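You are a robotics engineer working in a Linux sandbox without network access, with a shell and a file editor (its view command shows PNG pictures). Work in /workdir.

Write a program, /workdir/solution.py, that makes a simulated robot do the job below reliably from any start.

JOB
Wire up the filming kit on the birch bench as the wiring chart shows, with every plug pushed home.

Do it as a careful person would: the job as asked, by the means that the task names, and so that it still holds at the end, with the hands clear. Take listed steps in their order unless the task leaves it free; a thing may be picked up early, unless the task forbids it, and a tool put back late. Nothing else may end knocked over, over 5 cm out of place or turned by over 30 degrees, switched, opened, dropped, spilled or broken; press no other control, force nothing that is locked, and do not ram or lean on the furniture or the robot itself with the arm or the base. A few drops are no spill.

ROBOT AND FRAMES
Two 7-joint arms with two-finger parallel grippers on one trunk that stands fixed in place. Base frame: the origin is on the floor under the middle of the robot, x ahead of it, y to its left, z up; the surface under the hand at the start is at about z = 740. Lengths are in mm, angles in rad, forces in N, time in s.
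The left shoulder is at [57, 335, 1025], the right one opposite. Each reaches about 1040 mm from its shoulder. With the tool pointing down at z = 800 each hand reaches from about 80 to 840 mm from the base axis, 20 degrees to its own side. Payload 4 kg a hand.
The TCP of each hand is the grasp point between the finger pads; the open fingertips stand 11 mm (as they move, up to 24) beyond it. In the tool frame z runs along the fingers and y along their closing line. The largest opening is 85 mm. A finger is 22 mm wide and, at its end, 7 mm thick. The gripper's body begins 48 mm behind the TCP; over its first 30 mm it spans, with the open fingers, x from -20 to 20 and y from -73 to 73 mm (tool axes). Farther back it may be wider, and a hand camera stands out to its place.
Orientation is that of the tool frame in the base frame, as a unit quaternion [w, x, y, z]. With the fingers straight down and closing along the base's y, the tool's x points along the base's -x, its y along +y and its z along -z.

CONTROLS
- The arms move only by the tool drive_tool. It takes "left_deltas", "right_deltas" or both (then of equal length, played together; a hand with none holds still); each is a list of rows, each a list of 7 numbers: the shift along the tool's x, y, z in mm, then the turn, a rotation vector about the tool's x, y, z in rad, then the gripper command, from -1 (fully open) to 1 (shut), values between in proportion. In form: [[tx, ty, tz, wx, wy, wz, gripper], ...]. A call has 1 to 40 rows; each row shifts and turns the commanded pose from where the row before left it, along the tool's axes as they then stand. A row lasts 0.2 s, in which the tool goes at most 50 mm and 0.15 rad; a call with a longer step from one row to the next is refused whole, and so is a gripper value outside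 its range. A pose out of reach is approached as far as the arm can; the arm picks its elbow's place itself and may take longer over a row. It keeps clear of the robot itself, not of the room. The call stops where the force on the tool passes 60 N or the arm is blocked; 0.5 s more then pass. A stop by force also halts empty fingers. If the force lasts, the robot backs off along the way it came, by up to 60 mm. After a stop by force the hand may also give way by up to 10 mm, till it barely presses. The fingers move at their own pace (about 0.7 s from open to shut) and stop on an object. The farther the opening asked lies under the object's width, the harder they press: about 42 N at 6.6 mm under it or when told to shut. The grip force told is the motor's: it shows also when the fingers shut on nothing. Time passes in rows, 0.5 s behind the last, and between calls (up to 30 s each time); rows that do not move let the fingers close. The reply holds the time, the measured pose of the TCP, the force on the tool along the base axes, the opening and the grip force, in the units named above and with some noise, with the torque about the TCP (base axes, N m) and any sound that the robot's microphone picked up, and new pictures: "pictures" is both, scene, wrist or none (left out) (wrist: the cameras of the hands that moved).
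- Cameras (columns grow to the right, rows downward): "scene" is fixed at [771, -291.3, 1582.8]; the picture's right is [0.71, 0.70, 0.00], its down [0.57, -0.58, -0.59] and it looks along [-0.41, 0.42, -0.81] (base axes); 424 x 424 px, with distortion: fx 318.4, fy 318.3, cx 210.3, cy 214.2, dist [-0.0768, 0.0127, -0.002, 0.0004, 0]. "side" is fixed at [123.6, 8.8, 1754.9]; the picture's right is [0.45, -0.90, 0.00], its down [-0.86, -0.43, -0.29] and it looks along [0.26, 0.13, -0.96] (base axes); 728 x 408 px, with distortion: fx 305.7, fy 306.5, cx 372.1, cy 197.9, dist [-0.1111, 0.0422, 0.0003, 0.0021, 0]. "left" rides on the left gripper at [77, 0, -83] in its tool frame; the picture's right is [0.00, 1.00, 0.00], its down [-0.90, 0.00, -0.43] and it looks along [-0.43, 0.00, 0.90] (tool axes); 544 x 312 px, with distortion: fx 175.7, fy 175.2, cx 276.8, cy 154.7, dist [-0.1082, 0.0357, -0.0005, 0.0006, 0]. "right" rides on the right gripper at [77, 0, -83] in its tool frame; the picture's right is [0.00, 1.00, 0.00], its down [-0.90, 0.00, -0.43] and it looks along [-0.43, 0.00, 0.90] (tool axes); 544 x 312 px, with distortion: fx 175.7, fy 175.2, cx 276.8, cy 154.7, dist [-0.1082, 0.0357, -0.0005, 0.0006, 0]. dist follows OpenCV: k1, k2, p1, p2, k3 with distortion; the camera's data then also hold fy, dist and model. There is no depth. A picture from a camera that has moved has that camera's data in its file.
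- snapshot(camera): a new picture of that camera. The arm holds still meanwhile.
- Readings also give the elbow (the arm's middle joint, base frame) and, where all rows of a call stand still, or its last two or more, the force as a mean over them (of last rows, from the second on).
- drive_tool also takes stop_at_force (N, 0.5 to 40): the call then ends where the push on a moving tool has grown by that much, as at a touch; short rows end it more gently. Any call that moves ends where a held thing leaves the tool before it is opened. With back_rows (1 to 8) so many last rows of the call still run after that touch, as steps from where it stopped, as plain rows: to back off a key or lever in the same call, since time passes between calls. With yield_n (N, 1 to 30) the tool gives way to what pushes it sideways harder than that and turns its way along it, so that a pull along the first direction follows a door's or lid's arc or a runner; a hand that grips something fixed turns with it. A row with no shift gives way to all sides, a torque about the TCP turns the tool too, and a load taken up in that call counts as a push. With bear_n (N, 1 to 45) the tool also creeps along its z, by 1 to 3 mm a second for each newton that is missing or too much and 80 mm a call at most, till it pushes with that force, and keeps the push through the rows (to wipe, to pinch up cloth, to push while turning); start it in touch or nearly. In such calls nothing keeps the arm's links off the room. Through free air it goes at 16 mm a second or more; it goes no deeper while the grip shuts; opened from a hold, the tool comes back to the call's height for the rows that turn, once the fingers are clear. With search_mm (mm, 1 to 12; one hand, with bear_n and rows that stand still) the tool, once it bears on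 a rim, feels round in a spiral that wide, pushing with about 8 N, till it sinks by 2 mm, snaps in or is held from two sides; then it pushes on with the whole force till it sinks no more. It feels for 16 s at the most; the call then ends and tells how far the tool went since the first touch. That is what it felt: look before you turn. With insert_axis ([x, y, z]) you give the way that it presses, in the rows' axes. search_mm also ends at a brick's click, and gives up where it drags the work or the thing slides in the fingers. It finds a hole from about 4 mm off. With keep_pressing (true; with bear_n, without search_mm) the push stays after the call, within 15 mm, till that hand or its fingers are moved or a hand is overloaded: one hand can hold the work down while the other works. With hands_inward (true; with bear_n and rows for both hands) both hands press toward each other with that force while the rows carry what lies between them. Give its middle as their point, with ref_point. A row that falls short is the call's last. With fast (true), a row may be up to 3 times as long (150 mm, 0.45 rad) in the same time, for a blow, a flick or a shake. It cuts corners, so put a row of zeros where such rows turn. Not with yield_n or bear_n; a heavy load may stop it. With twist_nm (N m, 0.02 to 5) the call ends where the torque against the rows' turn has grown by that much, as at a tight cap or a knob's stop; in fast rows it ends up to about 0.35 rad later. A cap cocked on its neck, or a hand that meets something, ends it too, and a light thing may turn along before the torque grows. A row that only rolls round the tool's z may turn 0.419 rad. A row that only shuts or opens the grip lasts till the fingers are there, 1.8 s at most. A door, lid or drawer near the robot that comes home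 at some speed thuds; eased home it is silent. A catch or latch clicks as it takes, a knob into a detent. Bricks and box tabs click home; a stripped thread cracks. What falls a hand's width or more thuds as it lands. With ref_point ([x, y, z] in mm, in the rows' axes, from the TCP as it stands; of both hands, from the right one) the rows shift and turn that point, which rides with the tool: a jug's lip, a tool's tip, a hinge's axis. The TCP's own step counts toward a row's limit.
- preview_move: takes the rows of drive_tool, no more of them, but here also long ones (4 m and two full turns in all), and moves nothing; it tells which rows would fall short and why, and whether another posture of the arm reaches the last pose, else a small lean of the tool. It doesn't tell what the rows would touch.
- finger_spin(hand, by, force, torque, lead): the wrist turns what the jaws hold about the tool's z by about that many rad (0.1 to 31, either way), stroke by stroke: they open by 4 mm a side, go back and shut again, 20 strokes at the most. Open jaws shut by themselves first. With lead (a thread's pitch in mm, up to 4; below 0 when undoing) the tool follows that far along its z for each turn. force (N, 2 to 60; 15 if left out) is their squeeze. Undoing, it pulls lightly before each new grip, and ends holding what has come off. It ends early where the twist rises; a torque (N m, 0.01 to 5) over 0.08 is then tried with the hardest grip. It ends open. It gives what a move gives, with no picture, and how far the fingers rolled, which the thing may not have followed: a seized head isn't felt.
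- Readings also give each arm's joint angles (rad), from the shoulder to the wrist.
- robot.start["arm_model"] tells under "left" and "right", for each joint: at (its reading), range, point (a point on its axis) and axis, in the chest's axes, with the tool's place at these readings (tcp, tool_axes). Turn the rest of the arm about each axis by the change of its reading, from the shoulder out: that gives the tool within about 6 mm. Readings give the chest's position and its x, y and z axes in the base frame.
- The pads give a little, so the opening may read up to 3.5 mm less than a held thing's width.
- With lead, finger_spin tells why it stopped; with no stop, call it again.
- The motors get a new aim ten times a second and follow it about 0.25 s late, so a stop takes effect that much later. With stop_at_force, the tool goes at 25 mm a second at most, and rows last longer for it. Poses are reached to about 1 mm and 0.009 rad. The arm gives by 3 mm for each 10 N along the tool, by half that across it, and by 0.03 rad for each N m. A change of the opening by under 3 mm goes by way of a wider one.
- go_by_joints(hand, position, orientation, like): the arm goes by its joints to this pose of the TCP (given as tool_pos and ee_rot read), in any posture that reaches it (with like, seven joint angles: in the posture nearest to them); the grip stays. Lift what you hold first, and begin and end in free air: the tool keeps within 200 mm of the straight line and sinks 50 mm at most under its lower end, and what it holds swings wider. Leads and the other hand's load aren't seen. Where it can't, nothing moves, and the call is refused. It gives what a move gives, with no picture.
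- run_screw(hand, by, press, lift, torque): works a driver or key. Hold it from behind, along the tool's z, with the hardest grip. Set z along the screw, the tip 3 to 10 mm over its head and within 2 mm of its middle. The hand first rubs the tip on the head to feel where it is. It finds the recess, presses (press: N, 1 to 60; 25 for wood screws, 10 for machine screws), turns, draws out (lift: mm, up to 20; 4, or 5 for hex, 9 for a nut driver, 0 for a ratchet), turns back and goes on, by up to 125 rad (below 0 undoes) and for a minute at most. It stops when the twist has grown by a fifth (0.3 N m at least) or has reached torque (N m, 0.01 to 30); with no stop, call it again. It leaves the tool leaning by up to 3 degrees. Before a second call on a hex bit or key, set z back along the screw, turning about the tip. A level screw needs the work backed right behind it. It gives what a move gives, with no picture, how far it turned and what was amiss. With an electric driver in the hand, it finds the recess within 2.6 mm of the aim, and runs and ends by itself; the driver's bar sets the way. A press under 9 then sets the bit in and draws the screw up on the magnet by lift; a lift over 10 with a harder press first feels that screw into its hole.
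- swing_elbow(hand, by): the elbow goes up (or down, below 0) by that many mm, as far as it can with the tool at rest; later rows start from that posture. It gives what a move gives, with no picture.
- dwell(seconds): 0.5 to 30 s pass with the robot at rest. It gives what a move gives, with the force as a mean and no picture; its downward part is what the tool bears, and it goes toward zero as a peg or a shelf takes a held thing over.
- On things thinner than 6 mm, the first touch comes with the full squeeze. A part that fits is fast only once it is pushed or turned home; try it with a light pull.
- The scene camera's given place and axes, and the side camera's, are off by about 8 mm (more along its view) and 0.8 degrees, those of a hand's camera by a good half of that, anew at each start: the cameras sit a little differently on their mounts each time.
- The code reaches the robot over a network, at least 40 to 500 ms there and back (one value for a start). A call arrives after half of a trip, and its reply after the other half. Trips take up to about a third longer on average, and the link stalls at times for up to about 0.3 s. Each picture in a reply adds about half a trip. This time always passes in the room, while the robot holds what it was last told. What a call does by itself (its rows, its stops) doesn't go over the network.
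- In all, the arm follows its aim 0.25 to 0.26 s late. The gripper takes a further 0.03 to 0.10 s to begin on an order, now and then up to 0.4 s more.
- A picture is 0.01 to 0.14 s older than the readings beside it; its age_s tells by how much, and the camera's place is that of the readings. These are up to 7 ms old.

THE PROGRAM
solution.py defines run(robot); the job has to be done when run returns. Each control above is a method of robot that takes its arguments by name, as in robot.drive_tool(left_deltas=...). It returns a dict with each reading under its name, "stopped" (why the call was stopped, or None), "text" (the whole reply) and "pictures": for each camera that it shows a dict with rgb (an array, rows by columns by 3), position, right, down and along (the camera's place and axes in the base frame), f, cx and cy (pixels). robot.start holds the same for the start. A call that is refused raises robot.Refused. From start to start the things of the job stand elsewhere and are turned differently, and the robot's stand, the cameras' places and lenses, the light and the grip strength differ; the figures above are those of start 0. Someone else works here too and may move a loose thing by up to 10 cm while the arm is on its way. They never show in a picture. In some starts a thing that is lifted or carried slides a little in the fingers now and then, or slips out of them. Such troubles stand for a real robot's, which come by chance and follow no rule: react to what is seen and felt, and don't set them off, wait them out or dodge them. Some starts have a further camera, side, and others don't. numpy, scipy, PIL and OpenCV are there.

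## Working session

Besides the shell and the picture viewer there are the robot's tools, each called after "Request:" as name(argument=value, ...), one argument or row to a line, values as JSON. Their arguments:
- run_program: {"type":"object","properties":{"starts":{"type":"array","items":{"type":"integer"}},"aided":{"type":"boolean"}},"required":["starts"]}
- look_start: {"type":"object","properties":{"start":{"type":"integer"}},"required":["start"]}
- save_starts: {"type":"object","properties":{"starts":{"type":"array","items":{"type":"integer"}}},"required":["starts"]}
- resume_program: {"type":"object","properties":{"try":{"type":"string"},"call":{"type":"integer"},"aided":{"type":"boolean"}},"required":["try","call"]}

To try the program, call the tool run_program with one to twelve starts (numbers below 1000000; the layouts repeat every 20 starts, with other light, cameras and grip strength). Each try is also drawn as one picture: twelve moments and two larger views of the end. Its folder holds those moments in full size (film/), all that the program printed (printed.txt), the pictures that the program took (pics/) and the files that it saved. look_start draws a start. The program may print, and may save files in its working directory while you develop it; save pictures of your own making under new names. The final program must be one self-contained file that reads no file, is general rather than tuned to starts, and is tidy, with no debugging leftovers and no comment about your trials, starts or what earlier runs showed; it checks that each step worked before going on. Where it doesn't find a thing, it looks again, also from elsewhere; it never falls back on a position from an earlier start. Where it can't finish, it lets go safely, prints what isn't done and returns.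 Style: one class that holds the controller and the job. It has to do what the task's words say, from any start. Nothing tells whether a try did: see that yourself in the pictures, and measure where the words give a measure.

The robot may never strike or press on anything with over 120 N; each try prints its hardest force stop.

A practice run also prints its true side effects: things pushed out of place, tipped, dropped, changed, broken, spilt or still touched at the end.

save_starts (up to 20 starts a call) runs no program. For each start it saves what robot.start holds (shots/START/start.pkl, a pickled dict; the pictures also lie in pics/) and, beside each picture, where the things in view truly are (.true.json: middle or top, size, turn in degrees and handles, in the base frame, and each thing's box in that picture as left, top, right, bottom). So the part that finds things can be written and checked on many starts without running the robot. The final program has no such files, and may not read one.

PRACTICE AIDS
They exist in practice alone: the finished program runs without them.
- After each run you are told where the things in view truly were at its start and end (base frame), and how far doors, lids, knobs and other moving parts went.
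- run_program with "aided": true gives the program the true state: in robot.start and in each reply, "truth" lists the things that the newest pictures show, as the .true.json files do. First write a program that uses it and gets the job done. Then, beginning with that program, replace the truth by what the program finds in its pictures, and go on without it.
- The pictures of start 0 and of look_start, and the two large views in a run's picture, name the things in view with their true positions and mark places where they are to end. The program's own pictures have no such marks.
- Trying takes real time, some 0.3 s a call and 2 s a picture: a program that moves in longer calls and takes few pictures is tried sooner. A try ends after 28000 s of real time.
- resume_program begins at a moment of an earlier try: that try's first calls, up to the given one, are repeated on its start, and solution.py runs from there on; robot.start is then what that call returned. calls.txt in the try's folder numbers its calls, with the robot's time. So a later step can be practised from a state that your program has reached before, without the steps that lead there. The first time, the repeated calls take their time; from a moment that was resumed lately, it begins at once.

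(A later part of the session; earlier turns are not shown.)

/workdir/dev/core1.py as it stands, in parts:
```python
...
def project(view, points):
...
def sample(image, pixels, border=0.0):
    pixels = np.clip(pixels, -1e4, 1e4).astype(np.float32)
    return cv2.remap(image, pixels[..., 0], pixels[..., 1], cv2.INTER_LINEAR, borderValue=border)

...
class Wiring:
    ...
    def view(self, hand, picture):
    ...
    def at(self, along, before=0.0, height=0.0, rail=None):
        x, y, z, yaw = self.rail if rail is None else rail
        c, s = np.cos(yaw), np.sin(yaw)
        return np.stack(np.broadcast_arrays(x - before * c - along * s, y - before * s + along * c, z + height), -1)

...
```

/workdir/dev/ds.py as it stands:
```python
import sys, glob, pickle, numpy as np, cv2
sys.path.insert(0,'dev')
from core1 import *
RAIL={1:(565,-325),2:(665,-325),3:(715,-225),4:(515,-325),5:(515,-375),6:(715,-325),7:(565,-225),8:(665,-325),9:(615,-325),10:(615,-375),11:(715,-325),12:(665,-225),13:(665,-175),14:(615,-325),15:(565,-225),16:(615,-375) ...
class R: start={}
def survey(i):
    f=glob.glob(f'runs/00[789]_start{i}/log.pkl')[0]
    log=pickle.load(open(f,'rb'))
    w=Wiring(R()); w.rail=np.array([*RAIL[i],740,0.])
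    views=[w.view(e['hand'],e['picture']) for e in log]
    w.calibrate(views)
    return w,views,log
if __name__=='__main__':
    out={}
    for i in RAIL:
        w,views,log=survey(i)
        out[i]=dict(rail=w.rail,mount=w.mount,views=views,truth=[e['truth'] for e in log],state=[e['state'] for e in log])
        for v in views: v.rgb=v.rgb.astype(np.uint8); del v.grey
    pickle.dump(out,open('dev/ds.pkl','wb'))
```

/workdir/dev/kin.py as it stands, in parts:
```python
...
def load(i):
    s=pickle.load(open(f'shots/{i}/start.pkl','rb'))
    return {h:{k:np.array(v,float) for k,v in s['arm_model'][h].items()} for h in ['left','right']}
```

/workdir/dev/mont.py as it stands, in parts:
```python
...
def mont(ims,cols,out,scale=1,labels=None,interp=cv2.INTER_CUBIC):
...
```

Request:
run_program(
  starts=[7,17],
)

```text
start 7: the program ran to its end; ended at 34 s after 11 calls; force stops 0; side effects: none; picture: runs/010_start7/film.png
truly, at the start (base frame, mm): red lead middle [416.0, 393.0, 743.0]; red plug middle [545.0, 387.0, 746.0], turned -118.0 degrees; red plug middle [492.0, 289.0, 746.0], turned -118.0 degrees; white lead middle [400.0, 190.0, 743.0]; white plug middle [513.0, 248.0, 746.0], turned -89.0 degrees; white plug middle [515.0, 136.0, 746.0], turned -89.0 degrees; blue lead middle [345.0, 13.0, 743.0]; blue plug middle [468.0, 41.0, 746.0], turned -103.0 degrees; blue plug middle [443.0, -68.0, 746.0], turned -103.0 degrees; yellow lead middle [363.0, -177.0, 742.0]; yellow plug middle [483.0, -137.0, 745.0], turned -98.0 degrees; yellow plug middle [468.0, -248.0, 745.0], turned -98.0 degrees; wiring chart middle [832.0, 101.0, 978.0], turned -91.0 degrees
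truly, at the end (base frame, mm): red lead middle [416.0, 393.0, 743.0]; red plug middle [545.0, 387.0, 746.0], turned -118.0 degrees; red plug middle [492.0, 289.0, 746.0], turned -118.0 degrees; white lead middle [400.0, 190.0, 743.0]; white plug middle [513.0, 248.0, 746.0], turned -89.0 degrees; white plug middle [515.0, 136.0, 746.0], turned -89.0 degrees; blue lead middle [345.0, 13.0, 743.0]; blue plug middle [468.0, 41.0, 746.0], turned -103.0 degrees; blue plug middle [443.0, -68.0, 746.0], turned -103.0 degrees; yellow lead middle [363.0, -177.0, 742.0]; yellow plug middle [483.0, -137.0, 745.0], turned -98.0 degrees; yellow plug middle [468.0, -248.0, 745.0], turned -98.0 degrees; wiring chart middle [832.0, 101.0, 978.0], turned -91.0 degrees
left [2.327, -0.77, 1.365, 1.536, 0.764, 1.738, 2.26]
['clock: 7.8'] [-0.414, 0.229, -0.606, 1.799, 0.147, 1.157, 2.908] [419.9, 300.5, 1000.1] [0.0, 0.003, 1.0, 0.002] [143.3, 373.6, 1434.4]
right [0.087, 0.314, -0.539, 1.389, 0.161, 1.482, 2.524]
['clock: 24.7'] [0.661, 0.199, 0.698, 1.833, -0.136, 1.159, -3.063] [420.4, -299.6, 1000.3] [0.0, 0.001, 1.0, -0.001] [134.2, -280.5, 1435.3]
{'stopped': None, 'text': 'every row is in reach', 'every row is in reach': '', 'pictures': {}}
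{'stopped': None, 'text': 'left hand would fall short: row 1 (row 1: joint 7 at its end (1 is at the shoulder); short by 19.0 mm and 0.087 rad; another posture of the arm reaches the last pose)', 'left hand would fall short': 'row 1 (row 1: joint 7 at its end (1 is at the shoulder); short by 19.0 mm and 0.087 rad; another posture of the arm reaches the last pose)', 'pictures': {}}
{'stopped': None, 'text': 'every row is in reach', 'every row is in reach': '', 'pictures': {}}
{'stopped': None, 'text': 'left hand would fall short: row 1 (row 1: joint 4 at its end (1 is at the shoulder); short by 120.0 mm and 0.0 rad; no clear posture reaches the last pose from here; it does with the tool turned by [-0.367, -0.367, 0.0] rad about the base axes)', 'left hand would fall short': 'row 1 (row 1: joint 4 at its end (1 is at the shoulder); short by 120.0 mm and 0.0 rad; no clear posture reaches the last pose from here; it does with the tool turned by [-0.367, -0.367, 0.0] rad about the base axes)', 'pictures': {}}
-0.4 ['clock: 26.9'] [-0.14, 0.503, -0.651, 1.831, 0.37, 0.932, 2.861] [256.9, 364.7, 1393.8] [450.3, 199.5, 900.5] [0.0, 0.196, 0.981, -0.001]
-0.8 ['clock: 28.1'] [-0.321, 0.616, -0.967, 1.826, 0.59, 1.018, 3.058] [280.6, 410.0, 1368.3] [450.3, 199.3, 900.4] [0.001, 0.39, 0.921, -0.001]
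-1.2 ['clock: 29.4'] [-0.475, 0.99, -1.515, 1.822, 1.011, 1.384, 3.06] [360.8, 500.6, 1260.0] [449.8, 199.7, 899.8] [0.0, 0.563, 0.827, -0.002]
-1.6 ['clock: 30.9', 'left hand out of reach, approached as far as the arm can: row 3 (row 3: joint 6, 7 at its end (1 is at the shoulder); short by 1.0 mm and 0.105 rad)'] [-0.323, 1.501, -2.089, 1.829, 1.353, 2.049, 3.065] [450.3, 475.2, 1059.6] [449.6, 201.1, 900.1] [0.0, 0.682, 0.731, 0.001]
0 ['clock: 33.8'] [-0.454, 1.152, -1.691, 1.824, 1.138, 1.576, 1.742] [394.9, 506.9, 1201.8] [449.9, 199.1, 899.6] [0.001, -0.002, 1.0, 0.0]

start 17: the program ran to its end; ended at 31 s after 11 calls; force stops 0; side effects: none; picture: runs/010_start17/film.png
truly, at the start (base frame, mm): red lead middle [461.0, 153.0, 743.0]; red plug middle [573.0, 218.0, 746.0], turned -85.0 degrees; red plug middle [581.0, 106.0, 746.0], turned -88.0 degrees; white lead middle [395.0, 32.0, 743.0]; white plug middle [507.0, 92.0, 746.0], turned -88.0 degrees; white plug middle [512.0, -19.0, 746.0], turned -87.0 degrees; blue lead middle [450.0, -116.0, 743.0]; blue plug middle [576.0, -106.0, 746.0], turned -111.0 degrees; blue plug middle [535.0, -210.0, 746.0], turned -111.0 degrees; yellow lead middle [470.0, -352.0, 742.0]; yellow plug middle [566.0, -269.0, 745.0], turned -75.0 degrees; yellow plug middle [595.0, -377.0, 745.0], turned -75.0 degrees; wiring chart middle [887.0, -21.0, 978.0], turned -88.0 degrees
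truly, at the end (base frame, mm): red lead middle [461.0, 153.0, 743.0]; red plug middle [573.0, 218.0, 746.0], turned -85.0 degrees; red plug middle [581.0, 106.0, 746.0], turned -88.0 degrees; white lead middle [395.0, 32.0, 743.0]; white plug middle [507.0, 92.0, 746.0], turned -88.0 degrees; white plug middle [512.0, -19.0, 746.0], turned -87.0 degrees; blue lead middle [450.0, -116.0, 743.0]; blue plug middle [576.0, -106.0, 746.0], turned -111.0 degrees; blue plug middle [535.0, -210.0, 746.0], turned -111.0 degrees; yellow lead middle [470.0, -352.0, 742.0]; yellow plug middle [566.0, -269.0, 745.0], turned -75.0 degrees; yellow plug middle [595.0, -377.0, 745.0], turned -75.0 degrees
left [0.162, 0.609, -0.546, 1.203, 0.307, 1.408, 2.464]
['clock: 2.4'] [-0.41, 0.229, -0.593, 1.799, 0.134, 1.157, 2.915] [420.2, 299.9, 1000.3] [-0.001, -0.001, 1.0, -0.002] [141.3, 372.8, 1436.5]
right [2.119, -0.595, 1.424, 1.539, 0.592, 1.677, 2.489]
['clock: 19.3'] [0.665, 0.197, 0.7, 1.836, -0.134, 1.157, -3.056] [419.4, -299.7, 1000.2] [0.001, -0.003, 1.0, -0.002] [129.6, -283.2, 1435.4]
{'stopped': None, 'text': 'every row is in reach', 'every row is in reach': '', 'pictures': {}}
{'stopped': None, 'text': 'left hand would fall short: row 1 (row 1: joint 7 at its end (1 is at the shoulder); short by 19.0 mm and 0.087 rad; another posture of the arm reaches the last pose)', 'left hand would fall short': 'row 1 (row 1: joint 7 at its end (1 is at the shoulder); short by 19.0 mm and 0.087 rad; another posture of the arm reaches the last pose)', 'pictures': {}}
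{'stopped': None, 'text': 'every row is in reach', 'every row is in reach': '', 'pictures': {}}
{'stopped': None, 'text': 'left hand would fall short: row 1 (row 1: joint 4 at its end (1 is at the shoulder); short by 119.0 mm and 0.0 rad; no clear posture reaches the last pose from here; it does with the tool turned by [-0.367, -0.367, 0.0] rad about the base axes)', 'left hand would fall short': 'row 1 (row 1: joint 4 at its end (1 is at the shoulder); short by 119.0 mm and 0.0 rad; no clear posture reaches the last pose from here; it does with the tool turned by [-0.367, -0.367, 0.0] rad about the base axes)', 'pictures': {}}
-0.4 ['clock: 22.5'] [-0.154, 0.504, -0.674, 1.827, 0.386, 0.944, 2.852] [258.6, 364.6, 1397.2] [450.1, 201.1, 902.6] [-0.001, 0.199, 0.98, 0.002]
-0.8 ['clock: 24.7'] [-0.311, 0.613, -0.96, 1.831, 0.593, 1.011, 3.046] [285.1, 410.9, 1371.8] [449.7, 198.8, 899.1] [0.001, 0.388, 0.922, 0.001]
-1.2 ['clock: 26.0'] [-0.478, 0.99, -1.515, 1.831, 1.018, 1.377, 3.061] [364.7, 499.6, 1262.4] [449.9, 200.7, 898.7] [0.003, 0.565, 0.825, -0.001]
-1.6 ['clock: 27.7', 'left hand out of reach, approached as far as the arm can: row 3 (row 3: joint 6, 7 at its end (1 is at the shoulder); short by 1.0 mm and 0.105 rad)'] [-0.319, 1.503, -2.086, 1.827, 1.354, 2.049, 3.058] [454.7, 476.5, 1058.0] [449.7, 200.0, 899.2] [-0.001, 0.679, 0.734, 0.001]
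0 ['clock: 30.6'] [-0.456, 1.152, -1.693, 1.82, 1.134, 1.578, 1.751] [396.3, 510.3, 1202.9] [450.1, 199.5, 900.3] [-0.001, 0.0, 1.0, 0.0]
```

```bash
cd /workdir; cat > dev/v2.py <<'EOF'
import sys; sys.path.insert(0,'dev')
from ds import *; from mont import mont
D=pickle.load(open('dev/ds.pkl','rb'))
ims=[];L=[]
for i,k,s,b in [(5,6,250,170),(7,6,390,130),(8,6,350,190),(12,6,420,170),(13,6,440,190),(1,7,280,110),(14,7,40,130),(20,6,280,190)]:
    d=D[i]; w=Wiring(R()); w.rail=d['rail']; v=d['views'][k if abs(s-560)<abs(s-40) else 7]
    before,along=np.mgrid[b-110:b+110:.5,s+110:s-110:-.5]
    px=project(v,w.at(along,before,3.)).astype(np.float32)
    ims.append(cv2.remap(v.rgb,px[...,0],px[...,1],cv2.INTER_CUBIC)[...,::-1]); L.append(i)
mont(ims,4,'v/a.png',1,L)
EOF
python dev/v2.py
```

```text
(no output)
```

View /workdir/v/a.png

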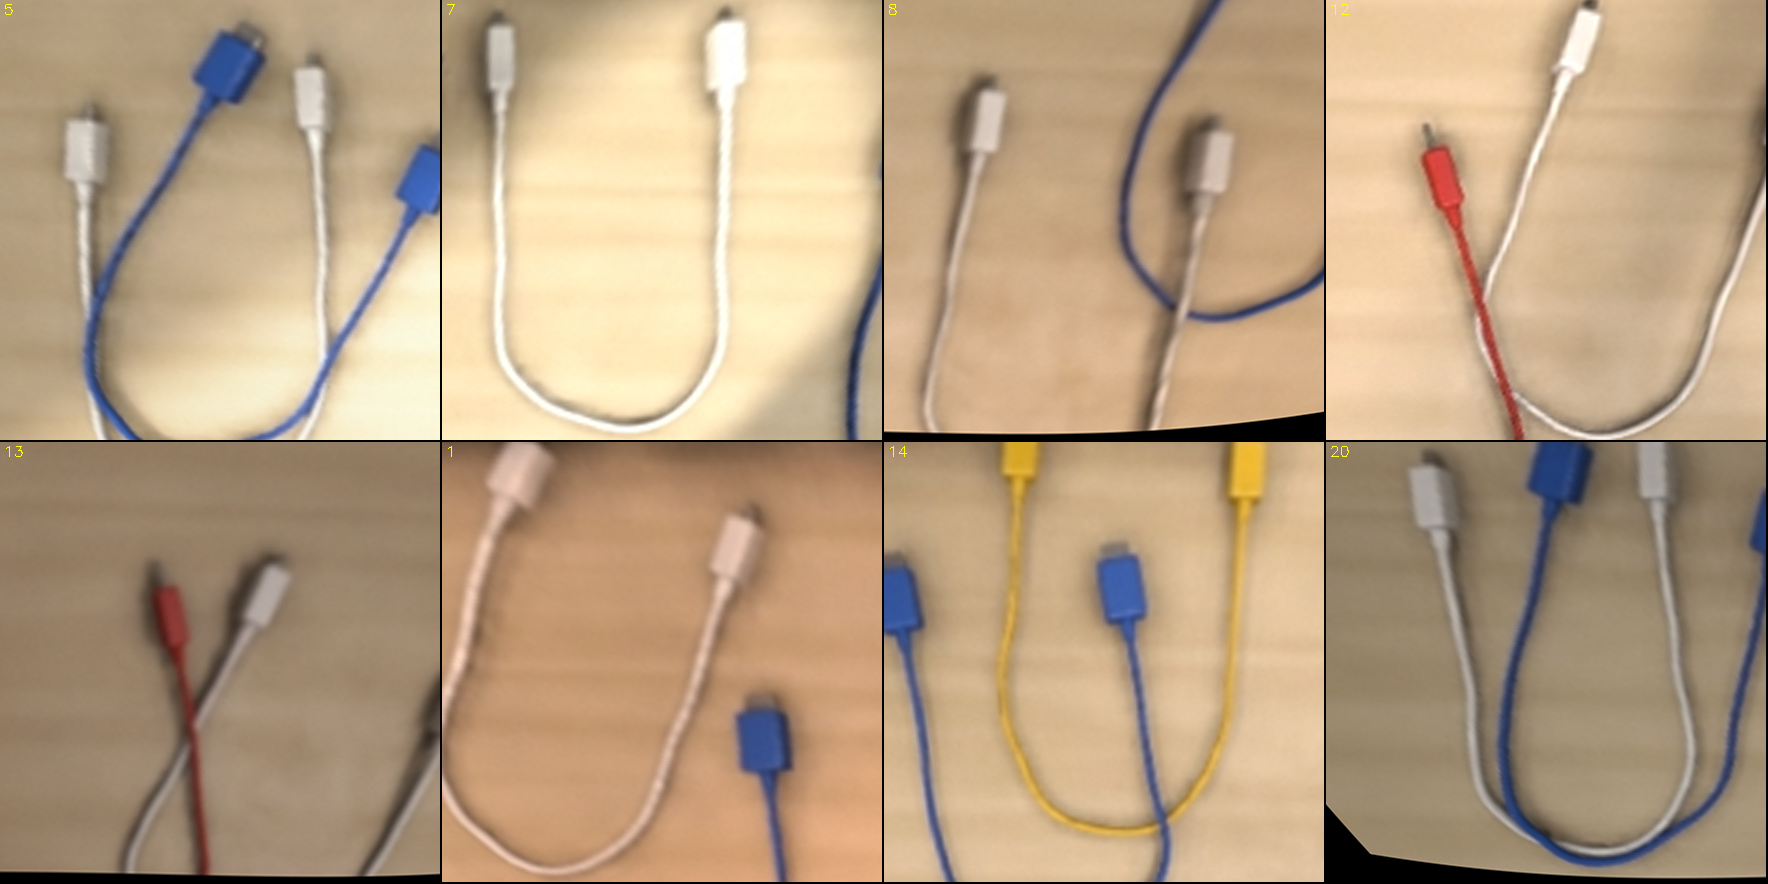

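```bash
cd /workdir; cat > dev/p1.py <<'EOF'
import sys; sys.path.insert(0,'dev')
from ds import *; from mont import mont
LEADS={'red':(12,12,14),'white':(13,12,10),'blue':(21,12,9),'yellow':(17,10,9)}
def ramp(x,lo,hi): return np.clip((x-lo)/(hi-lo),0,1)
def blur(a,s): return cv2.GaussianBlur(a,(0,0),s)
def paint(w,view):
    rgb=view.rgb.astype(np.float32)
    before,along=np.mgrid[20:300:8.,-220:850:8.]
    px=project(view,w.at(along,before))
    ok=(px[...,0]>0)&(px[...,0]<543)&(px[...,1]>0)&(px[...,1]<175)
    px=px[ok].astype(int)
    wood=np.median(rgb[px[:,1],px[:,0]],0)
    tint=rgb/wood
    level=tint.mean(2)
    r,g,b=np.moveaxis(tint/(level[...,None]+0.05),2,0)
    plain=((abs(b-r)<0.25)&(abs(r-g)<0.15)&(level>0.4)).astype(np.float32)[...,None]
    size=view.focal[0]/(view.place[2]-w.rail[2])
    fill=(blur(rgb*plain,12*size)+1e-3*wood)/(blur(plain,12*size)[...,None]+1e-3)
    local=cv2.medianBlur((rgb*plain+fill*(1-plain)).astype(np.uint8),int(25*size)*2+1).astype(np.float32)+1
    rel=rgb/local
    lift=(rgb[...,2]-local[...,2])/np.clip(np.minimum(0.4*local[...,2],250-local[...,2]),20,None)
    cool=(rel[...,2]-rel[...,0])/rel.mean(2).clip(0.2)
    m={}
    m['red']=ramp(r-np.maximum(g,b)-0.5*np.maximum(g-b,0),0.12,0.7)
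    m['blue']=ramp(b-r,0.45,1.0)*ramp(level,0.1,0.2)
    m['yellow']=ramp(np.minimum(r,g)-b,0.15,0.6)
    m['white']=np.minimum(ramp(lift,0.1,0.6),ramp(cool,0.06,0.2))*(1-ramp(b-r,0.6,0.8))
    view.paint=m
if __name__=='__main__':
    D=pickle.load(open('dev/ds.pkl','rb'))
    ims=[]
    for i,d in D.items():
        w=Wiring(R()); w.rail=d['rail']
        before,along=np.mgrid[0:300:2.,850:-230:-2.]
        P=w.at(along,before,5.)
        acc=0;ws=0
        for v in d['views'][6:8]:
            paint(w,v)
            px=project(v,P); im=sample(np.dstack(list(v.paint.values())).astype(np.float32),px); ok=sample(np.ones(v.rgb.shape[:2],np.float32),px)
            wt=ok*1e12/np.linalg.norm(P[...,:2]-v.place[:2],axis=-1).clip(50)**6
            acc=acc+im*wt[...,None]; ws=ws+wt
        m=acc/(ws[...,None]+1e-30)
        ims.append((m@np.array([[0,0,255],[255,255,255],[255,80,0],[0,255,255]])+20).clip(0,255).astype(np.uint8))
    mont(ims,3,'v/a.png',1,list(D))
EOF
python dev/p1.py
```

```text
(no output)
```

View /workdir/v/a.png

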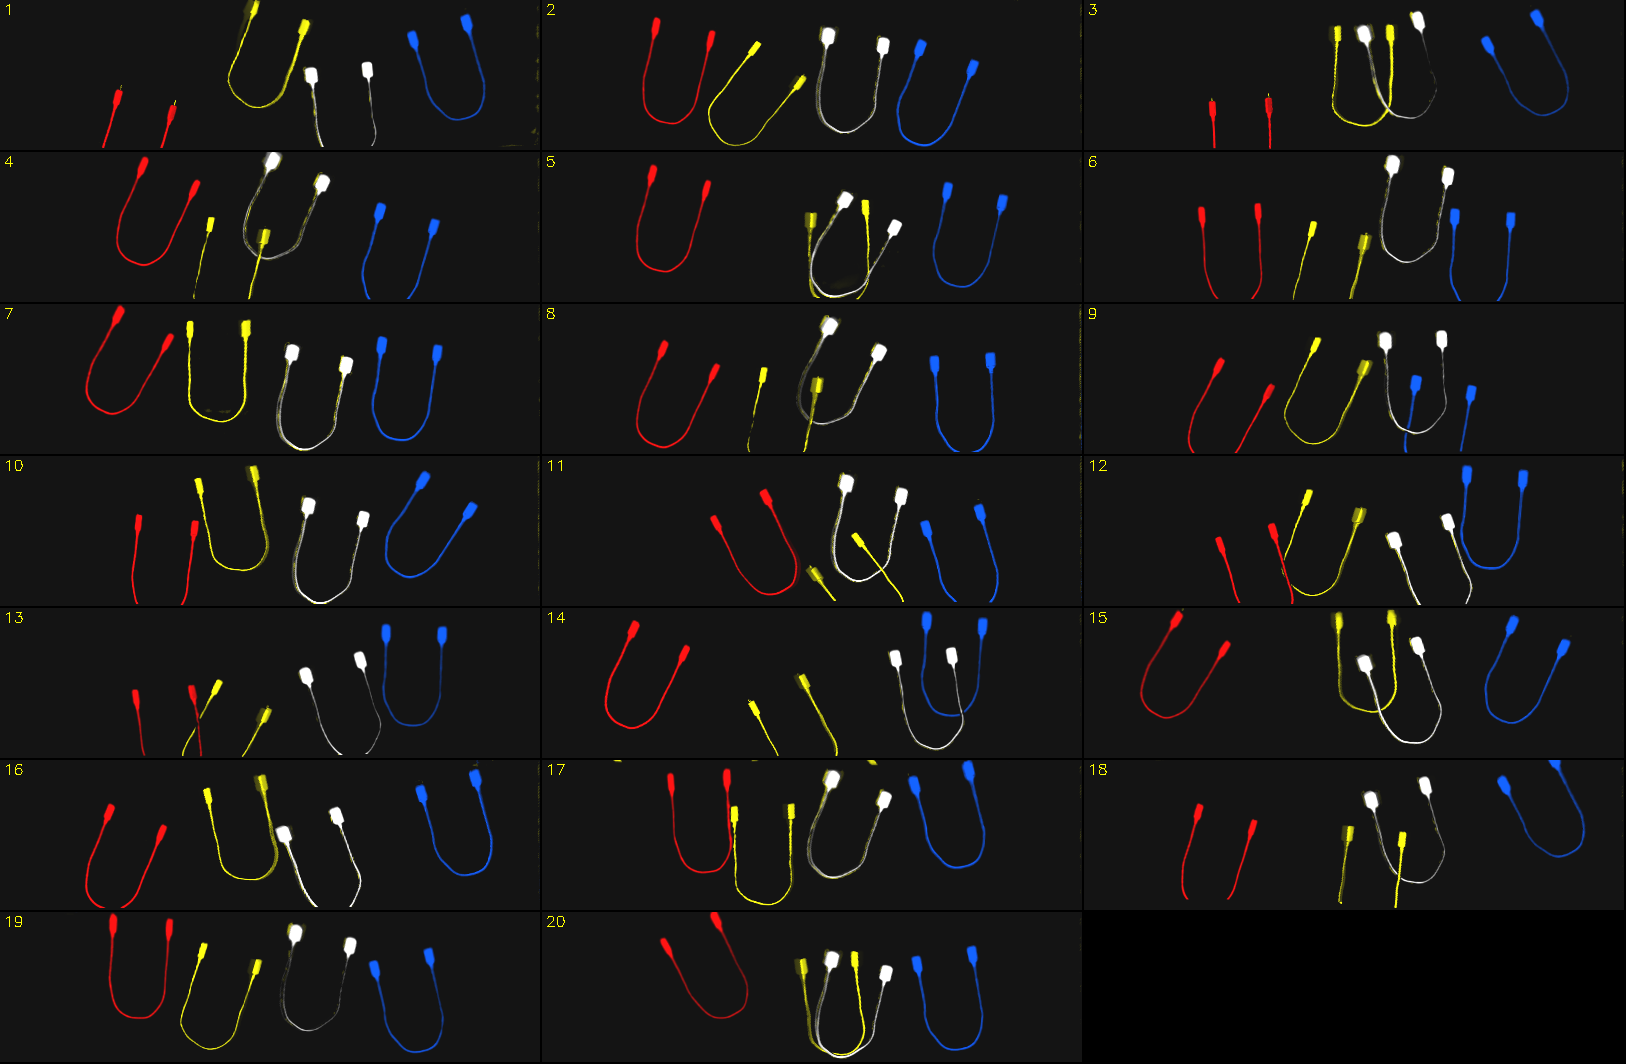

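```bash
cd /workdir; cat > dev/main.py <<'EOF'
"""Wires up the filming kit: each of the four leads joins the two sockets that the chart names.

The row of sockets is found with the hand cameras and gives the working frame: its origin is on the
bench under the light's socket, x points into the sockets, y along the row to the left and z up.
The job is a loop: survey the bench, choose one move of one plug, make it and check it.
"""
import heapq
from collections import Counter
from itertools import combinations, count, product
from types import SimpleNamespace as Record

import cv2
import numpy as np
from scipy.optimize import least_squares
from scipy.spatial.transform import Rotation

HANDS = ("left", "right")
AHEAD, UP = np.array([1.0, 0.0, 0.0]), np.array([0.0, 0.0, 1.0])

# The kit. Sockets: place along the row, width and height of the hole.
SOCKETS = {
    "light 12 V": (0.0, 6.8, 6.8), "hub 12 V": (102.1, 6.8, 6.8), "hub 5 V": (158.2, 13.5, 6.0),
    "mic OUT": (250.2, 4.8, 4.8), "camera POWER": (337.4, 13.5, 6.0), "camera MIC": (379.3, 4.8, 4.8),
    "camera PHONES": (421.3, 4.8, 4.8), "camera VIDEO": (463.4, 15.4, 5.8),
    "monitor IN": (558.7, 15.4, 5.8), "monitor OUT": (602.6, 15.4, 5.8)}
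CHART = {"red": ("mic OUT", "camera MIC"), "white": ("light 12 V", "hub 12 V"),
         "blue": ("camera VIDEO", "monitor IN"), "yellow": ("hub 5 V", "camera POWER")}
PLUGS = {"red": Record(wide=12, high=12, nose=14), "white": Record(wide=13, high=12, nose=10),
         "blue": Record(wide=21, high=12, nose=9), "yellow": Record(wide=17, high=10, nose=9)}
HALF_BODY = 15.0
PLATE = (28.0, 24.0)
SOCKET_HEIGHT = 30.0
ROW_ENDS = (-45.0, 650.0)
SLACK_SPAN = 270.0  # farther apart than this, one plug of a lead drags the other

# The bench: its height in the base frame, the wall on its left and stretches where a lead can wait.
BENCH_HEIGHT = 740.0
WALL = 965.0
WAITING = ((-180, -55), (0, 130), (160, 290), (280, 410), (450, 580), (635, 770))
MAP_STEP = 1.5
MAP_X, MAP_Y = np.meshgrid(np.arange(-420, 60, MAP_STEP), np.arange(-250, 940, MAP_STEP), indexing="ij")

# The hand.
CAMERA_AT = np.array([77.0, 0.0, -83.0])
CLEAR_ROWS = 178  # the fingers hide the picture below this row
FINGER_END, FINGER_HALF = 24.0, 11.0
LEANS = (0.0, 0.15, 0.3, 0.45)
WRIST, ARM = 309.5, 700.0
CARRY_HEIGHT = 95.0
MOST_MOVES = 60


def rotation(vector):
    return cv2.Rodrigues(np.asarray(vector, float))[0]


def turn_between(axes, goal):
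    """The rotation vector, in the first axes, that turns them into the second."""
    return Rotation.from_matrix(axes.T @ goal).as_rotvec()


def tool_axes(yaw=0.0, lean=0.0):
    """Fingers down, closing across the heading yaw, their tips leaning that way by lean."""
    return rotation(UP * yaw) @ rotation([0, -lean, 0]) @ np.diag([-1.0, 1.0, -1.0])


def points(x, y, z):
    return np.stack(np.broadcast_arrays(x, y, z), -1).astype(float)


def ramp(value, low, high):
    return np.clip((value - low) / (high - low), 0, 1)


def blur(image, sigma):
    return cv2.GaussianBlur(np.asarray(image, np.float32), (0, 0), sigma)


def project(view, places):
    q = (places - view.place) @ view.axes
    depth = np.maximum(q[..., 2], 1.0)
    x, y = q[..., 0] / depth, q[..., 1] / depth
    k1, k2, p1, p2, k3 = view.dist
    r2 = np.minimum(x * x + y * y, 9.0)
    gain = 1 + r2 * (k1 + r2 * (k2 + r2 * k3))
    u = x * gain + 2 * p1 * x * y + p2 * (r2 + 2 * x * x)
    v = y * gain + p1 * (r2 + 2 * y * y) + 2 * p2 * x * y
    return np.stack([u, v], -1) * view.focal + view.centre


def sample(image, pixels):
    pixels = np.clip(pixels, -1e4, 1e4).astype(np.float32)
    return cv2.remap(image, pixels[..., 0], pixels[..., 1], cv2.INTER_LINEAR)


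def steps(pose, path, step):
    """The poses, a row apart, along straight lines from pose through the poses of path."""
    place, axes = pose
    for goal, goal_axes in path:
        turn = turn_between(axes, goal_axes)
        number = int(max(np.linalg.norm(goal - place) / step, np.linalg.norm(turn) / 0.145)) + 1
        for part in np.arange(1, number + 1) / number:
            yield place + (goal - place) * part, axes @ rotation(turn * part)
        place, axes = goal, goal_axes


def cheapest_start(start, choices, reached):
    """The first action of the cheapest way to a goal; choices(state) yields (cost, action, state)."""
    order, seen = count(), set()
    queue = [(0.0, next(order), None, start)]
    while queue:
        total, _, first, state = heapq.heappop(queue)
        if reached(state):
            return first
        if state not in seen:
            seen.add(state)
            for cost, action, after in choices(state):
                heapq.heappush(queue, (total + cost, next(order), first or action, after))
    return None


def plate_picture(across, up, socket):
    """A socket's pale plate with its dark hole, on a grid of the row's face."""
    _, wide, high = SOCKETS[socket]
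    edge = abs(up[1, 0] - up[0, 0]) / 2
    plate = ramp(PLATE[0] / 2 - abs(across), -edge, edge) * ramp(PLATE[1] / 2 - abs(up), -edge, edge)
    if wide == high:
        return plate - ramp(wide / 2 - np.hypot(across, up), -edge, edge)
    return plate - ramp(wide / 2 - abs(across), -edge, edge) * ramp(high / 2 - abs(up), -edge, edge)


def plug_pattern(lead, yaw):
    """Weights that score a plug's body with its cable behind it and bare bench around it."""
    x, y = np.mgrid[-36:36.1:MAP_STEP, -36:36.1:MAP_STEP]
    x, y = x * np.cos(yaw) + y * np.sin(yaw), abs(y * np.cos(yaw) - x * np.sin(yaw))
    outside = np.maximum(abs(x) - HALF_BODY, y - PLUGS[lead].wide / 2)
    parts = ((0.8, outside < -1), (0.2, (x < -17) & (x > -32) & (y < 2.2)), (-0.2, (x > 20) & (x < 34) & (y < 2.5)),
             (-0.7, (outside > 3.5) & (outside < 9) & ((x > 0) | (y > 6))))
    return sum(weight * part / part.sum() for weight, part in parts).astype(np.float32)


def box_distance(view, pixels, centre, axes, low, high):
    """How many pixels each pixel lies outside the outline of a box."""
    corners = project(view, centre + np.array(list(product(*zip(low, high)))) @ axes.T)
    outline = corners[cv2.convexHull(corners.astype(np.float32), returnPoints=False).ravel()]
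    sides = np.roll(outline, -1, 0) - outline
    normals = sides[:, ::-1] * [1, -1] / (np.linalg.norm(sides, axis=1, keepdims=True) + 1e-9)
    return (pixels @ normals.T - (outline * normals).sum(1)).max(-1)


def plug_at(lead, x, y, yaw=0.0):
    """A plug that lies flat on the bench."""
    return Record(lead=lead, centre=np.array([x, y, PLUGS[lead].high / 2]), yaw=yaw, socket=None)


def plug_in(lead, socket):
    """A plug that is home in a socket."""
    return Record(lead=lead, centre=np.array([-HALF_BODY, SOCKETS[socket][0], SOCKET_HEIGHT]), yaw=0.0, socket=socket)


def hold_for(lead, lean, clearance=1.2, back=3.0):
    """How a hand holds a plug: its lean, and its TCP from the plug's centre in the plug's axes."""
    tip = np.array([8 * lean - back, 0.0, clearance + FINGER_HALF * np.sin(lean) - PLUGS[lead].high / 2])
    return Record(lean=lean, offset=tip - FINGER_END * tool_axes(0.0, lean)[:, 2])


def hand_pose(plug, hold, up=0.0, back=0.0):
    """The pose of a hand that holds the plug, raised by up and drawn away from the row by back."""
    place = plug.centre + rotation(UP * plug.yaw) @ hold.offset + UP * up - AHEAD * back
    return place, tool_axes(plug.yaw, hold.lean)


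def hover_pose(plug, hold):
    place, axes = hand_pose(plug, hold)
    return place - 55 * axes[:, 2], axes


def eye_pose(x, y, z, yaw=0.0, lean=0.0):
    """The pose of a hand whose camera is at this place."""
    axes = tool_axes(yaw, lean)
    return np.array([x, y, z], float) - axes @ CAMERA_AT, axes


def carry_path(plug, goal, hold):
    """Up from the bench, across in front of the row and down to just short of the goal."""
    across = [hand_pose(plug, hold, CARRY_HEIGHT, max(plug.centre[0] + 60, 0))]
    if goal.socket:
        back = PLUGS[plug.lead].nose + 8
        across += [hand_pose(goal, hold, CARRY_HEIGHT - SOCKET_HEIGHT, back + 30), hand_pose(goal, hold, 0, back)]
    else:
        across += [hand_pose(goal, hold, CARRY_HEIGHT), hand_pose(goal, hold, 14)]
    return [hand_pose(plug, hold, 35)] + across


class Wiring:
    """The controller and the job. A step that fails raises RuntimeError and the job looks again."""

    def __init__(self, robot):
        self.robot = robot
        self.state = robot.start
        self.arms = {hand: Record(**{key: np.array(robot.start["arm_model"][hand][key], float) for key in
                                     ("at", "range", "point", "axis", "tcp", "tool_axes")}) for hand in HANDS}
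        self.chest = np.array(robot.start["chest position"], float)
        self.grip = {hand: -1.0 for hand in HANDS}
        self.mounts = {hand: np.zeros(6) for hand in HANDS}
        self.set_frame([0.0, 0.0, 0.0, 0.0])
        self.wall = np.inf
        self.wood = {}
        self.maps, self.plugs = {}, {}
        self.home = set()
        self.held = None
        self.task = None
        self.twists, self.misses = Counter(), Counter()

    # ---- Moving

    def set_frame(self, frame):
        self.frame = np.array(frame, float)
        self.origin, self.turn = self.frame[:3], rotation(UP * self.frame[3])

    def pose(self, hand):
        axes = Rotation.from_quat(np.roll(self.state[hand + "_ee_rot"], -1)).as_matrix()
        return (np.array(self.state[hand + "_tool_pos"]) - self.origin) @ self.turn, self.turn.T @ axes

    def angles(self, hand):
        return np.array(self.state[hand + "_joint angles"], float)

    def shoulder(self, hand):
        return (self.chest + self.arms[hand].point[1] - self.origin) @ self.turn

    def command(self, control, **arguments):
        self.state = getattr(self.robot, control)(**arguments)
        if self.heard("pop"):
            self.home.clear()

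    def heard(self, sound):
        return any(line.startswith("heard") and sound in line for line in self.state["text"].split("\n"))

    def drive(self, paths, step=48.0, **options):
        """Moves the hands along their paths together and tells whether nothing stopped them."""
        rows = {hand: [] for hand in paths}
        for hand, path in paths.items():
            place, axes = self.pose(hand)
            for goal, goal_axes in steps((place, axes), path, step):
                rows[hand].append([*((goal - place) @ axes).tolist(), *turn_between(axes, goal_axes).tolist(), self.grip[hand]])
                place, axes = goal, goal_axes
        number = max(map(len, rows.values()))
        for hand in rows:
            rows[hand] += self.still(hand, number - len(rows[hand]))
        for first in range(0, number, 40):
            self.command("drive_tool", **{hand + "_deltas": rows[hand][first:first + 40] for hand in rows}, **options)
            if self.state["stopped"]:
                return False
        return True

    def still(self, hand, number):
        return [[0.0] * 6 + [self.grip[hand]]] * number

    def go(self, hand, path, step=48.0, within=8.0):
        """Moves one hand through free air and corrects its last pose till it is within so many mm."""
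        for _ in range(4):
            if not self.drive({hand: path}, step):
                raise RuntimeError(f"the {hand} hand was stopped: {self.state['stopped']}")
            miss = np.linalg.norm(self.pose(hand)[0] - path[-1][0])
            if miss < within:
                break
            path = path[-1:]
        if miss > within + 2 or np.linalg.norm(turn_between(self.pose(hand)[1], path[-1][1])) > 0.08:
            raise RuntimeError(f"the {hand} hand fell short")

    def set_opening(self, hand, opening, wait=True):
        self.grip[hand] = float(np.clip(1 - opening / 43.0, -1, 1))
        if wait:
            self.command("drive_tool", **{hand + "_deltas": self.still(hand, 1)})

    def go_by_joints(self, hand, pose, like):
        place, axes = pose
        orientation = np.roll(Rotation.from_matrix(self.turn @ axes).as_quat(), 1)
        try:
            self.command("go_by_joints", hand=hand, position=(self.origin + self.turn @ place).tolist(),
                         orientation=orientation.tolist(), like=[float(angle) for angle in like])
        except self.robot.Refused:
            return False
        return not self.state["stopped"]

    def solve(self, hand, angles, pose, rounds):
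        """Joint angles for a pose, found from the given ones as the robot would, and the joints' places."""
        arm = self.arms[hand]
        for _ in range(rounds):
            axes, shift = self.turn.T, (self.chest - self.origin) @ self.turn
            joints, directions = np.empty((7, 3)), np.empty((7, 3))
            for k, change in enumerate(angles - arm.at):
                joints[k], directions[k] = axes @ arm.point[k] + shift, axes @ arm.axis[k]
                axes = axes @ rotation(arm.axis[k] * change)
                shift = joints[k] - axes @ arm.point[k]
            place = axes @ arm.tcp + shift
            miss = np.r_[(pose[0] - place) / 300, turn_between(np.eye(3), pose[1] @ arm.tool_axes @ axes.T)]
            if abs(miss).max() < 5e-3:
                return angles, joints
            slopes = np.r_[np.cross(directions, place - joints).T / 300, directions.T]
            change = slopes.T @ np.linalg.solve(slopes @ slopes.T + 1e-3 * np.eye(6), miss)
            angles = angles + change * min(1, 0.4 / abs(change).max())
        return None, None

    def rehearse(self, hand, angles, pose, path):
        """The joint angles at the end of a path and the strain along it; None if it can't be followed."""
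        low, high = self.arms[hand].range.T
        strain = 0.0
        for goal in steps(pose, path, 45.0):
            angles, joints = self.solve(hand, angles, goal, 8)
            if angles is None:
                return None
            room = min((angles - low).min(), (high - angles).min(), angles[3] - 0.25, angles[5] - 0.15,
                       (self.wall - 90 - joints[:, 1].max()) / 200)
            if room < 0.04:
                return None
            strain = max(strain, 0.3 - room)
        return angles, strain

    def postures(self, hand, pose, swings):
        """Joint angles for a pose, with the elbow swung outward by about each of these amounts."""
        towards = pose[0] - WRIST * pose[1][:, 2] - self.shoulder(hand)
        bearing = np.arctan2(towards[1], towards[0]) + self.frame[3]
        for swing in np.multiply(swings, 1 if hand == "left" else -1):
            seed = np.array([-bearing - 0.6 * swing, 0.6, -swing, 1.7, 0.5 * swing, 1.1, np.pi])
            angles, _ = self.solve(hand, seed, pose, 40)
            if angles is not None:
                yield (angles + np.pi) % (2 * np.pi) - np.pi

    def station(self, hand, pose):
        """A pose high above the given one and well clear of the kit, where the arm may change its posture."""
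        shoulder = self.shoulder(hand)
        out = (pose[0] - shoulder) * [1, 1, 0]
        place = shoulder + out * min(1.0, 470 / np.linalg.norm(out))
        return np.array([min(place[0], -140.0), min(place[1], self.wall - 280), 280.0]), pose[1]

    def travel(self, poses):
        """Takes hands to poses high over the bench, and into their usual posture."""
        straight = {}
        for hand, pose in poses.items():
            usual = next(self.postures(hand, pose, [0.8]), None)
            end = self.rehearse(hand, self.angles(hand), self.pose(hand), [pose])
            if usual is None or (end and abs(end[0] - usual).max() < 0.7):
                straight[hand] = [pose]
                continue
            if self.pose(hand)[0][2] < 230:
                self.drive({hand: [self.station(hand, self.pose(hand))]})
            if not self.go_by_joints(hand, pose, usual):
                straight[hand] = [pose]
        if straight and not self.drive(straight):
            raise RuntimeError(f"a hand was stopped: {self.state['stopped']}")

    def make_room_for(self, hand):
        """Swings the other arm outward about its shoulder."""
        other, bearing = ("right", -0.4) if hand == "left" else ("left", 0.1)
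        place, axes = self.pose(other)
        out = place - self.shoulder(other)
        angle = bearing - np.arctan2(out[1], out[0])
        if angle * bearing > 0.01:
            swing = rotation(UP * angle)
            out *= [*[min(1.0, 330 / np.hypot(out[0], out[1]))] * 2, 1]
            self.go(other, [(self.shoulder(other) + swing @ out, swing @ axes)], within=30.0)

    # ---- Finding the row of sockets

    def look(self, hand):
        picture = self.robot.snapshot(camera=hand)["pictures"][hand]
        left, _, right = np.linalg.svd(np.array([picture["right"], picture["down"], picture["along"]], float).T)
        view = Record(hand=hand, rgb=np.asarray(picture["rgb"], np.float32),
                      told=(np.array(picture["position"], float), left @ right), dist=picture.get("dist", [0] * 5),
                      focal=np.array([picture["f"], picture.get("fy", picture["f"])]),
                      centre=np.array([picture["cx"], picture["cy"]]))
        view.grey = view.rgb.mean(2)
        self.place_view(view)
        return view

    def place_view(self, view):
        """Puts a view's camera into the working frame, allowing for how it sits on its mount."""
        (place, axes), mount = view.told, self.mounts[view.hand]
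        view.place = (place + axes @ mount[:3] - self.origin) @ self.turn
        view.axes = self.turn.T @ axes @ rotation(mount[3:] / 100)

    def match_row(self, view):
        """The score and the frame of the best match of the whole row of plates, in a view of the base frame."""
        up, along = np.mgrid[18:-18.1:-3.0, -30:635:3.0]
        pattern = blur(sum(plate_picture(along - SOCKETS[name][0], up, name) for name in SOCKETS), 0.7)
        up, along = np.mgrid[18:-18.1:-3.0, -750:750:3.0]
        image = np.log(view.grey + 10)
        image -= blur(image, 12)
        best = (-1.0, None)
        for yaw, x in product(np.radians(np.arange(-6, 6.1, 1.5)), np.arange(430, 860, 6.0)):
            face = points(x - along * np.sin(yaw), along * np.cos(yaw), BENCH_HEIGHT + SOCKET_HEIGHT + up)
            scores = cv2.matchTemplate(sample(image, project(view, face)), pattern, cv2.TM_CCOEFF_NORMED)[0]
            k = int(np.argmax(scores))
            if scores[k] > best[0]:
                best = (scores[k], [*face[0, k + 10, :2], BENCH_HEIGHT, yaw])
        return best

    @staticmethod
    def find_plate(view, socket, reach):
        """The pixel of a socket's middle, sought within reach of where it is expected, or None."""
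        step = 0.5
        middle = np.array([0.0, SOCKETS[socket][0], SOCKET_HEIGHT])
        u, v = project(view, middle)
        if not (15 < u < view.grey.shape[1] - 15 and 10 < v < view.grey.shape[0] - 10):
            return None
        up, along = np.mgrid[14:-14.1:-step, -17:17.1:step]
        pattern = blur(plate_picture(along, up, socket), 0.8 * np.linalg.norm(middle - view.place) / view.focal[0] / step)
        up, along = np.mgrid[14 + reach:-14.1 - reach:-step, -17 - reach:17.1 + reach:step]
        patch = sample(view.grey, project(view, middle + points(0.0, along, up)))
        scores = cv2.matchTemplate(patch, pattern, cv2.TM_CCOEFF_NORMED)
        _, score, _, (i, j) = cv2.minMaxLoc(scores)
        if score < 0.88 or not (0 < i < len(scores) - 1 and 0 < j < len(scores) - 1):
            return None
        across, down = (0.5 * (a - c) / (a - 2 * b + c - 1e-9) for a, b, c in (scores[j, i - 1:i + 2], scores[j - 1:j + 2, i]))
        return project(view, middle + [0.0, (i + across) * step - reach, reach - (j + down) * step])

    def calibrate(self, views):
        """Fits the working frame and both camera mounts to the plates; tells how many each hand saw."""
        def misses(values):
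            self.set_frame(values[:4] * [1, 1, 1, 0.01])
            self.mounts = {"left": values[4:10], "right": values[10:]}
            for view in views:
                self.place_view(view)
            pixels = [(project(view, middles) - found).ravel() for view, middles, found in seen]
            return np.concatenate(pixels + [[values[2] - BENCH_HEIGHT], values[4:] / np.tile([20, 20, 20, 3, 3, 3], 2)])

        for reach in (16, 6, 3):
            seen = []
            for view in views:
                self.place_view(view)
                found = {name: self.find_plate(view, name, reach) for name in SOCKETS}
                names = [name for name in SOCKETS if found[name] is not None]
                if names:
                    seen.append((view, points(0.0, [SOCKETS[name][0] for name in names], SOCKET_HEIGHT),
                                 np.array([found[name] for name in names])))
            start = np.r_[self.frame * [1, 1, 1, 100], self.mounts["left"], self.mounts["right"]]
            misses(least_squares(misses, start, loss="soft_l1", f_scale=0.4).x)
        return [sum(len(found) for view, _, found in seen if view.hand == hand) for hand in HANDS]

    def find_row(self):
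        for hand, side in zip(HANDS, (1, -1)):
            pose = np.array([400.0, 240.0 * side, 1080.0]), tool_axes()
            usual = next(self.postures(hand, pose, [0.8]))
            if abs(usual - self.angles(hand)).max() > 1.2:
                self.go_by_joints(hand, pose, usual)
        for x, y, z in ((440, 200, 960), (400, 170, 990), (470, 240, 1000), (430, 150, 930)):
            self.set_frame([0.0, 0.0, 0.0, 0.0])
            self.mounts = {hand: np.zeros(6) for hand in HANDS}
            self.drive({hand: [(np.array([x, y * side, z], float), tool_axes(0.0, 0.35))] for hand, side in zip(HANDS, (1, -1))})
            views = [self.look(hand) for hand in HANDS]
            for _, frame in sorted(map(self.match_row, views), key=lambda match: -match[0]):
                self.set_frame(frame)
                if max(self.calibrate(views)) >= 8:
                    self.wall = WALL
                    return views
        raise RuntimeError("the row of sockets was not found")

    def measure_row(self):
        views = self.find_row()
        for left, right, x, z, yaw, lean in ((480, 120, -150, 130, 0.0, 0.25), (440, 140, -130, 150, 0.6, 0.0),
                                             (400, 100, -200, 250, 0.3, 0.0)):
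            self.drive({"left": [eye_pose(x, left, z, yaw, lean)], "right": [eye_pose(x, right, z, -yaw, lean)]})
            views += [self.look(hand) for hand in HANDS]
        if min(self.calibrate(views)) < 12:
            raise RuntimeError("the sockets could not be measured")

    # ---- Finding the leads

    def look_at_leads(self, hand):
        """A view with a picture for each lead that tells how well each pixel has its colour."""
        view = self.look(hand)
        rgb = view.rgb
        if hand not in self.wood:
            bench = sample(rgb, project(view, points(*np.mgrid[-280:-30:6.0, -200:200:6.0], 0.0) + [0, view.place[1], 0]))
            self.wood[hand] = np.median(bench[bench.min(2) > 0], 0)
        level = (rgb / self.wood[hand]).mean(2)
        r, g, b = np.moveaxis(rgb / self.wood[hand] / (level[..., None] + 0.05), 2, 0)
        scale = view.focal[0] / view.place[2]
        bare = ((abs(b - r) < 0.25) & (abs(r - g) < 0.15) & (level > 0.4))[..., None]
        filled = (blur(rgb * bare, 12 * scale) + 1e-3 * self.wood[hand]) / (blur(bare, 12 * scale)[..., None] + 1e-3)
        bench = cv2.medianBlur(np.where(bare, rgb, filled).astype(np.uint8), 2 * int(25 * scale) + 1) + np.float32(1)
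        tint = rgb / bench
        cool = (tint[..., 2] - tint[..., 0]) / tint.mean(2).clip(0.2)
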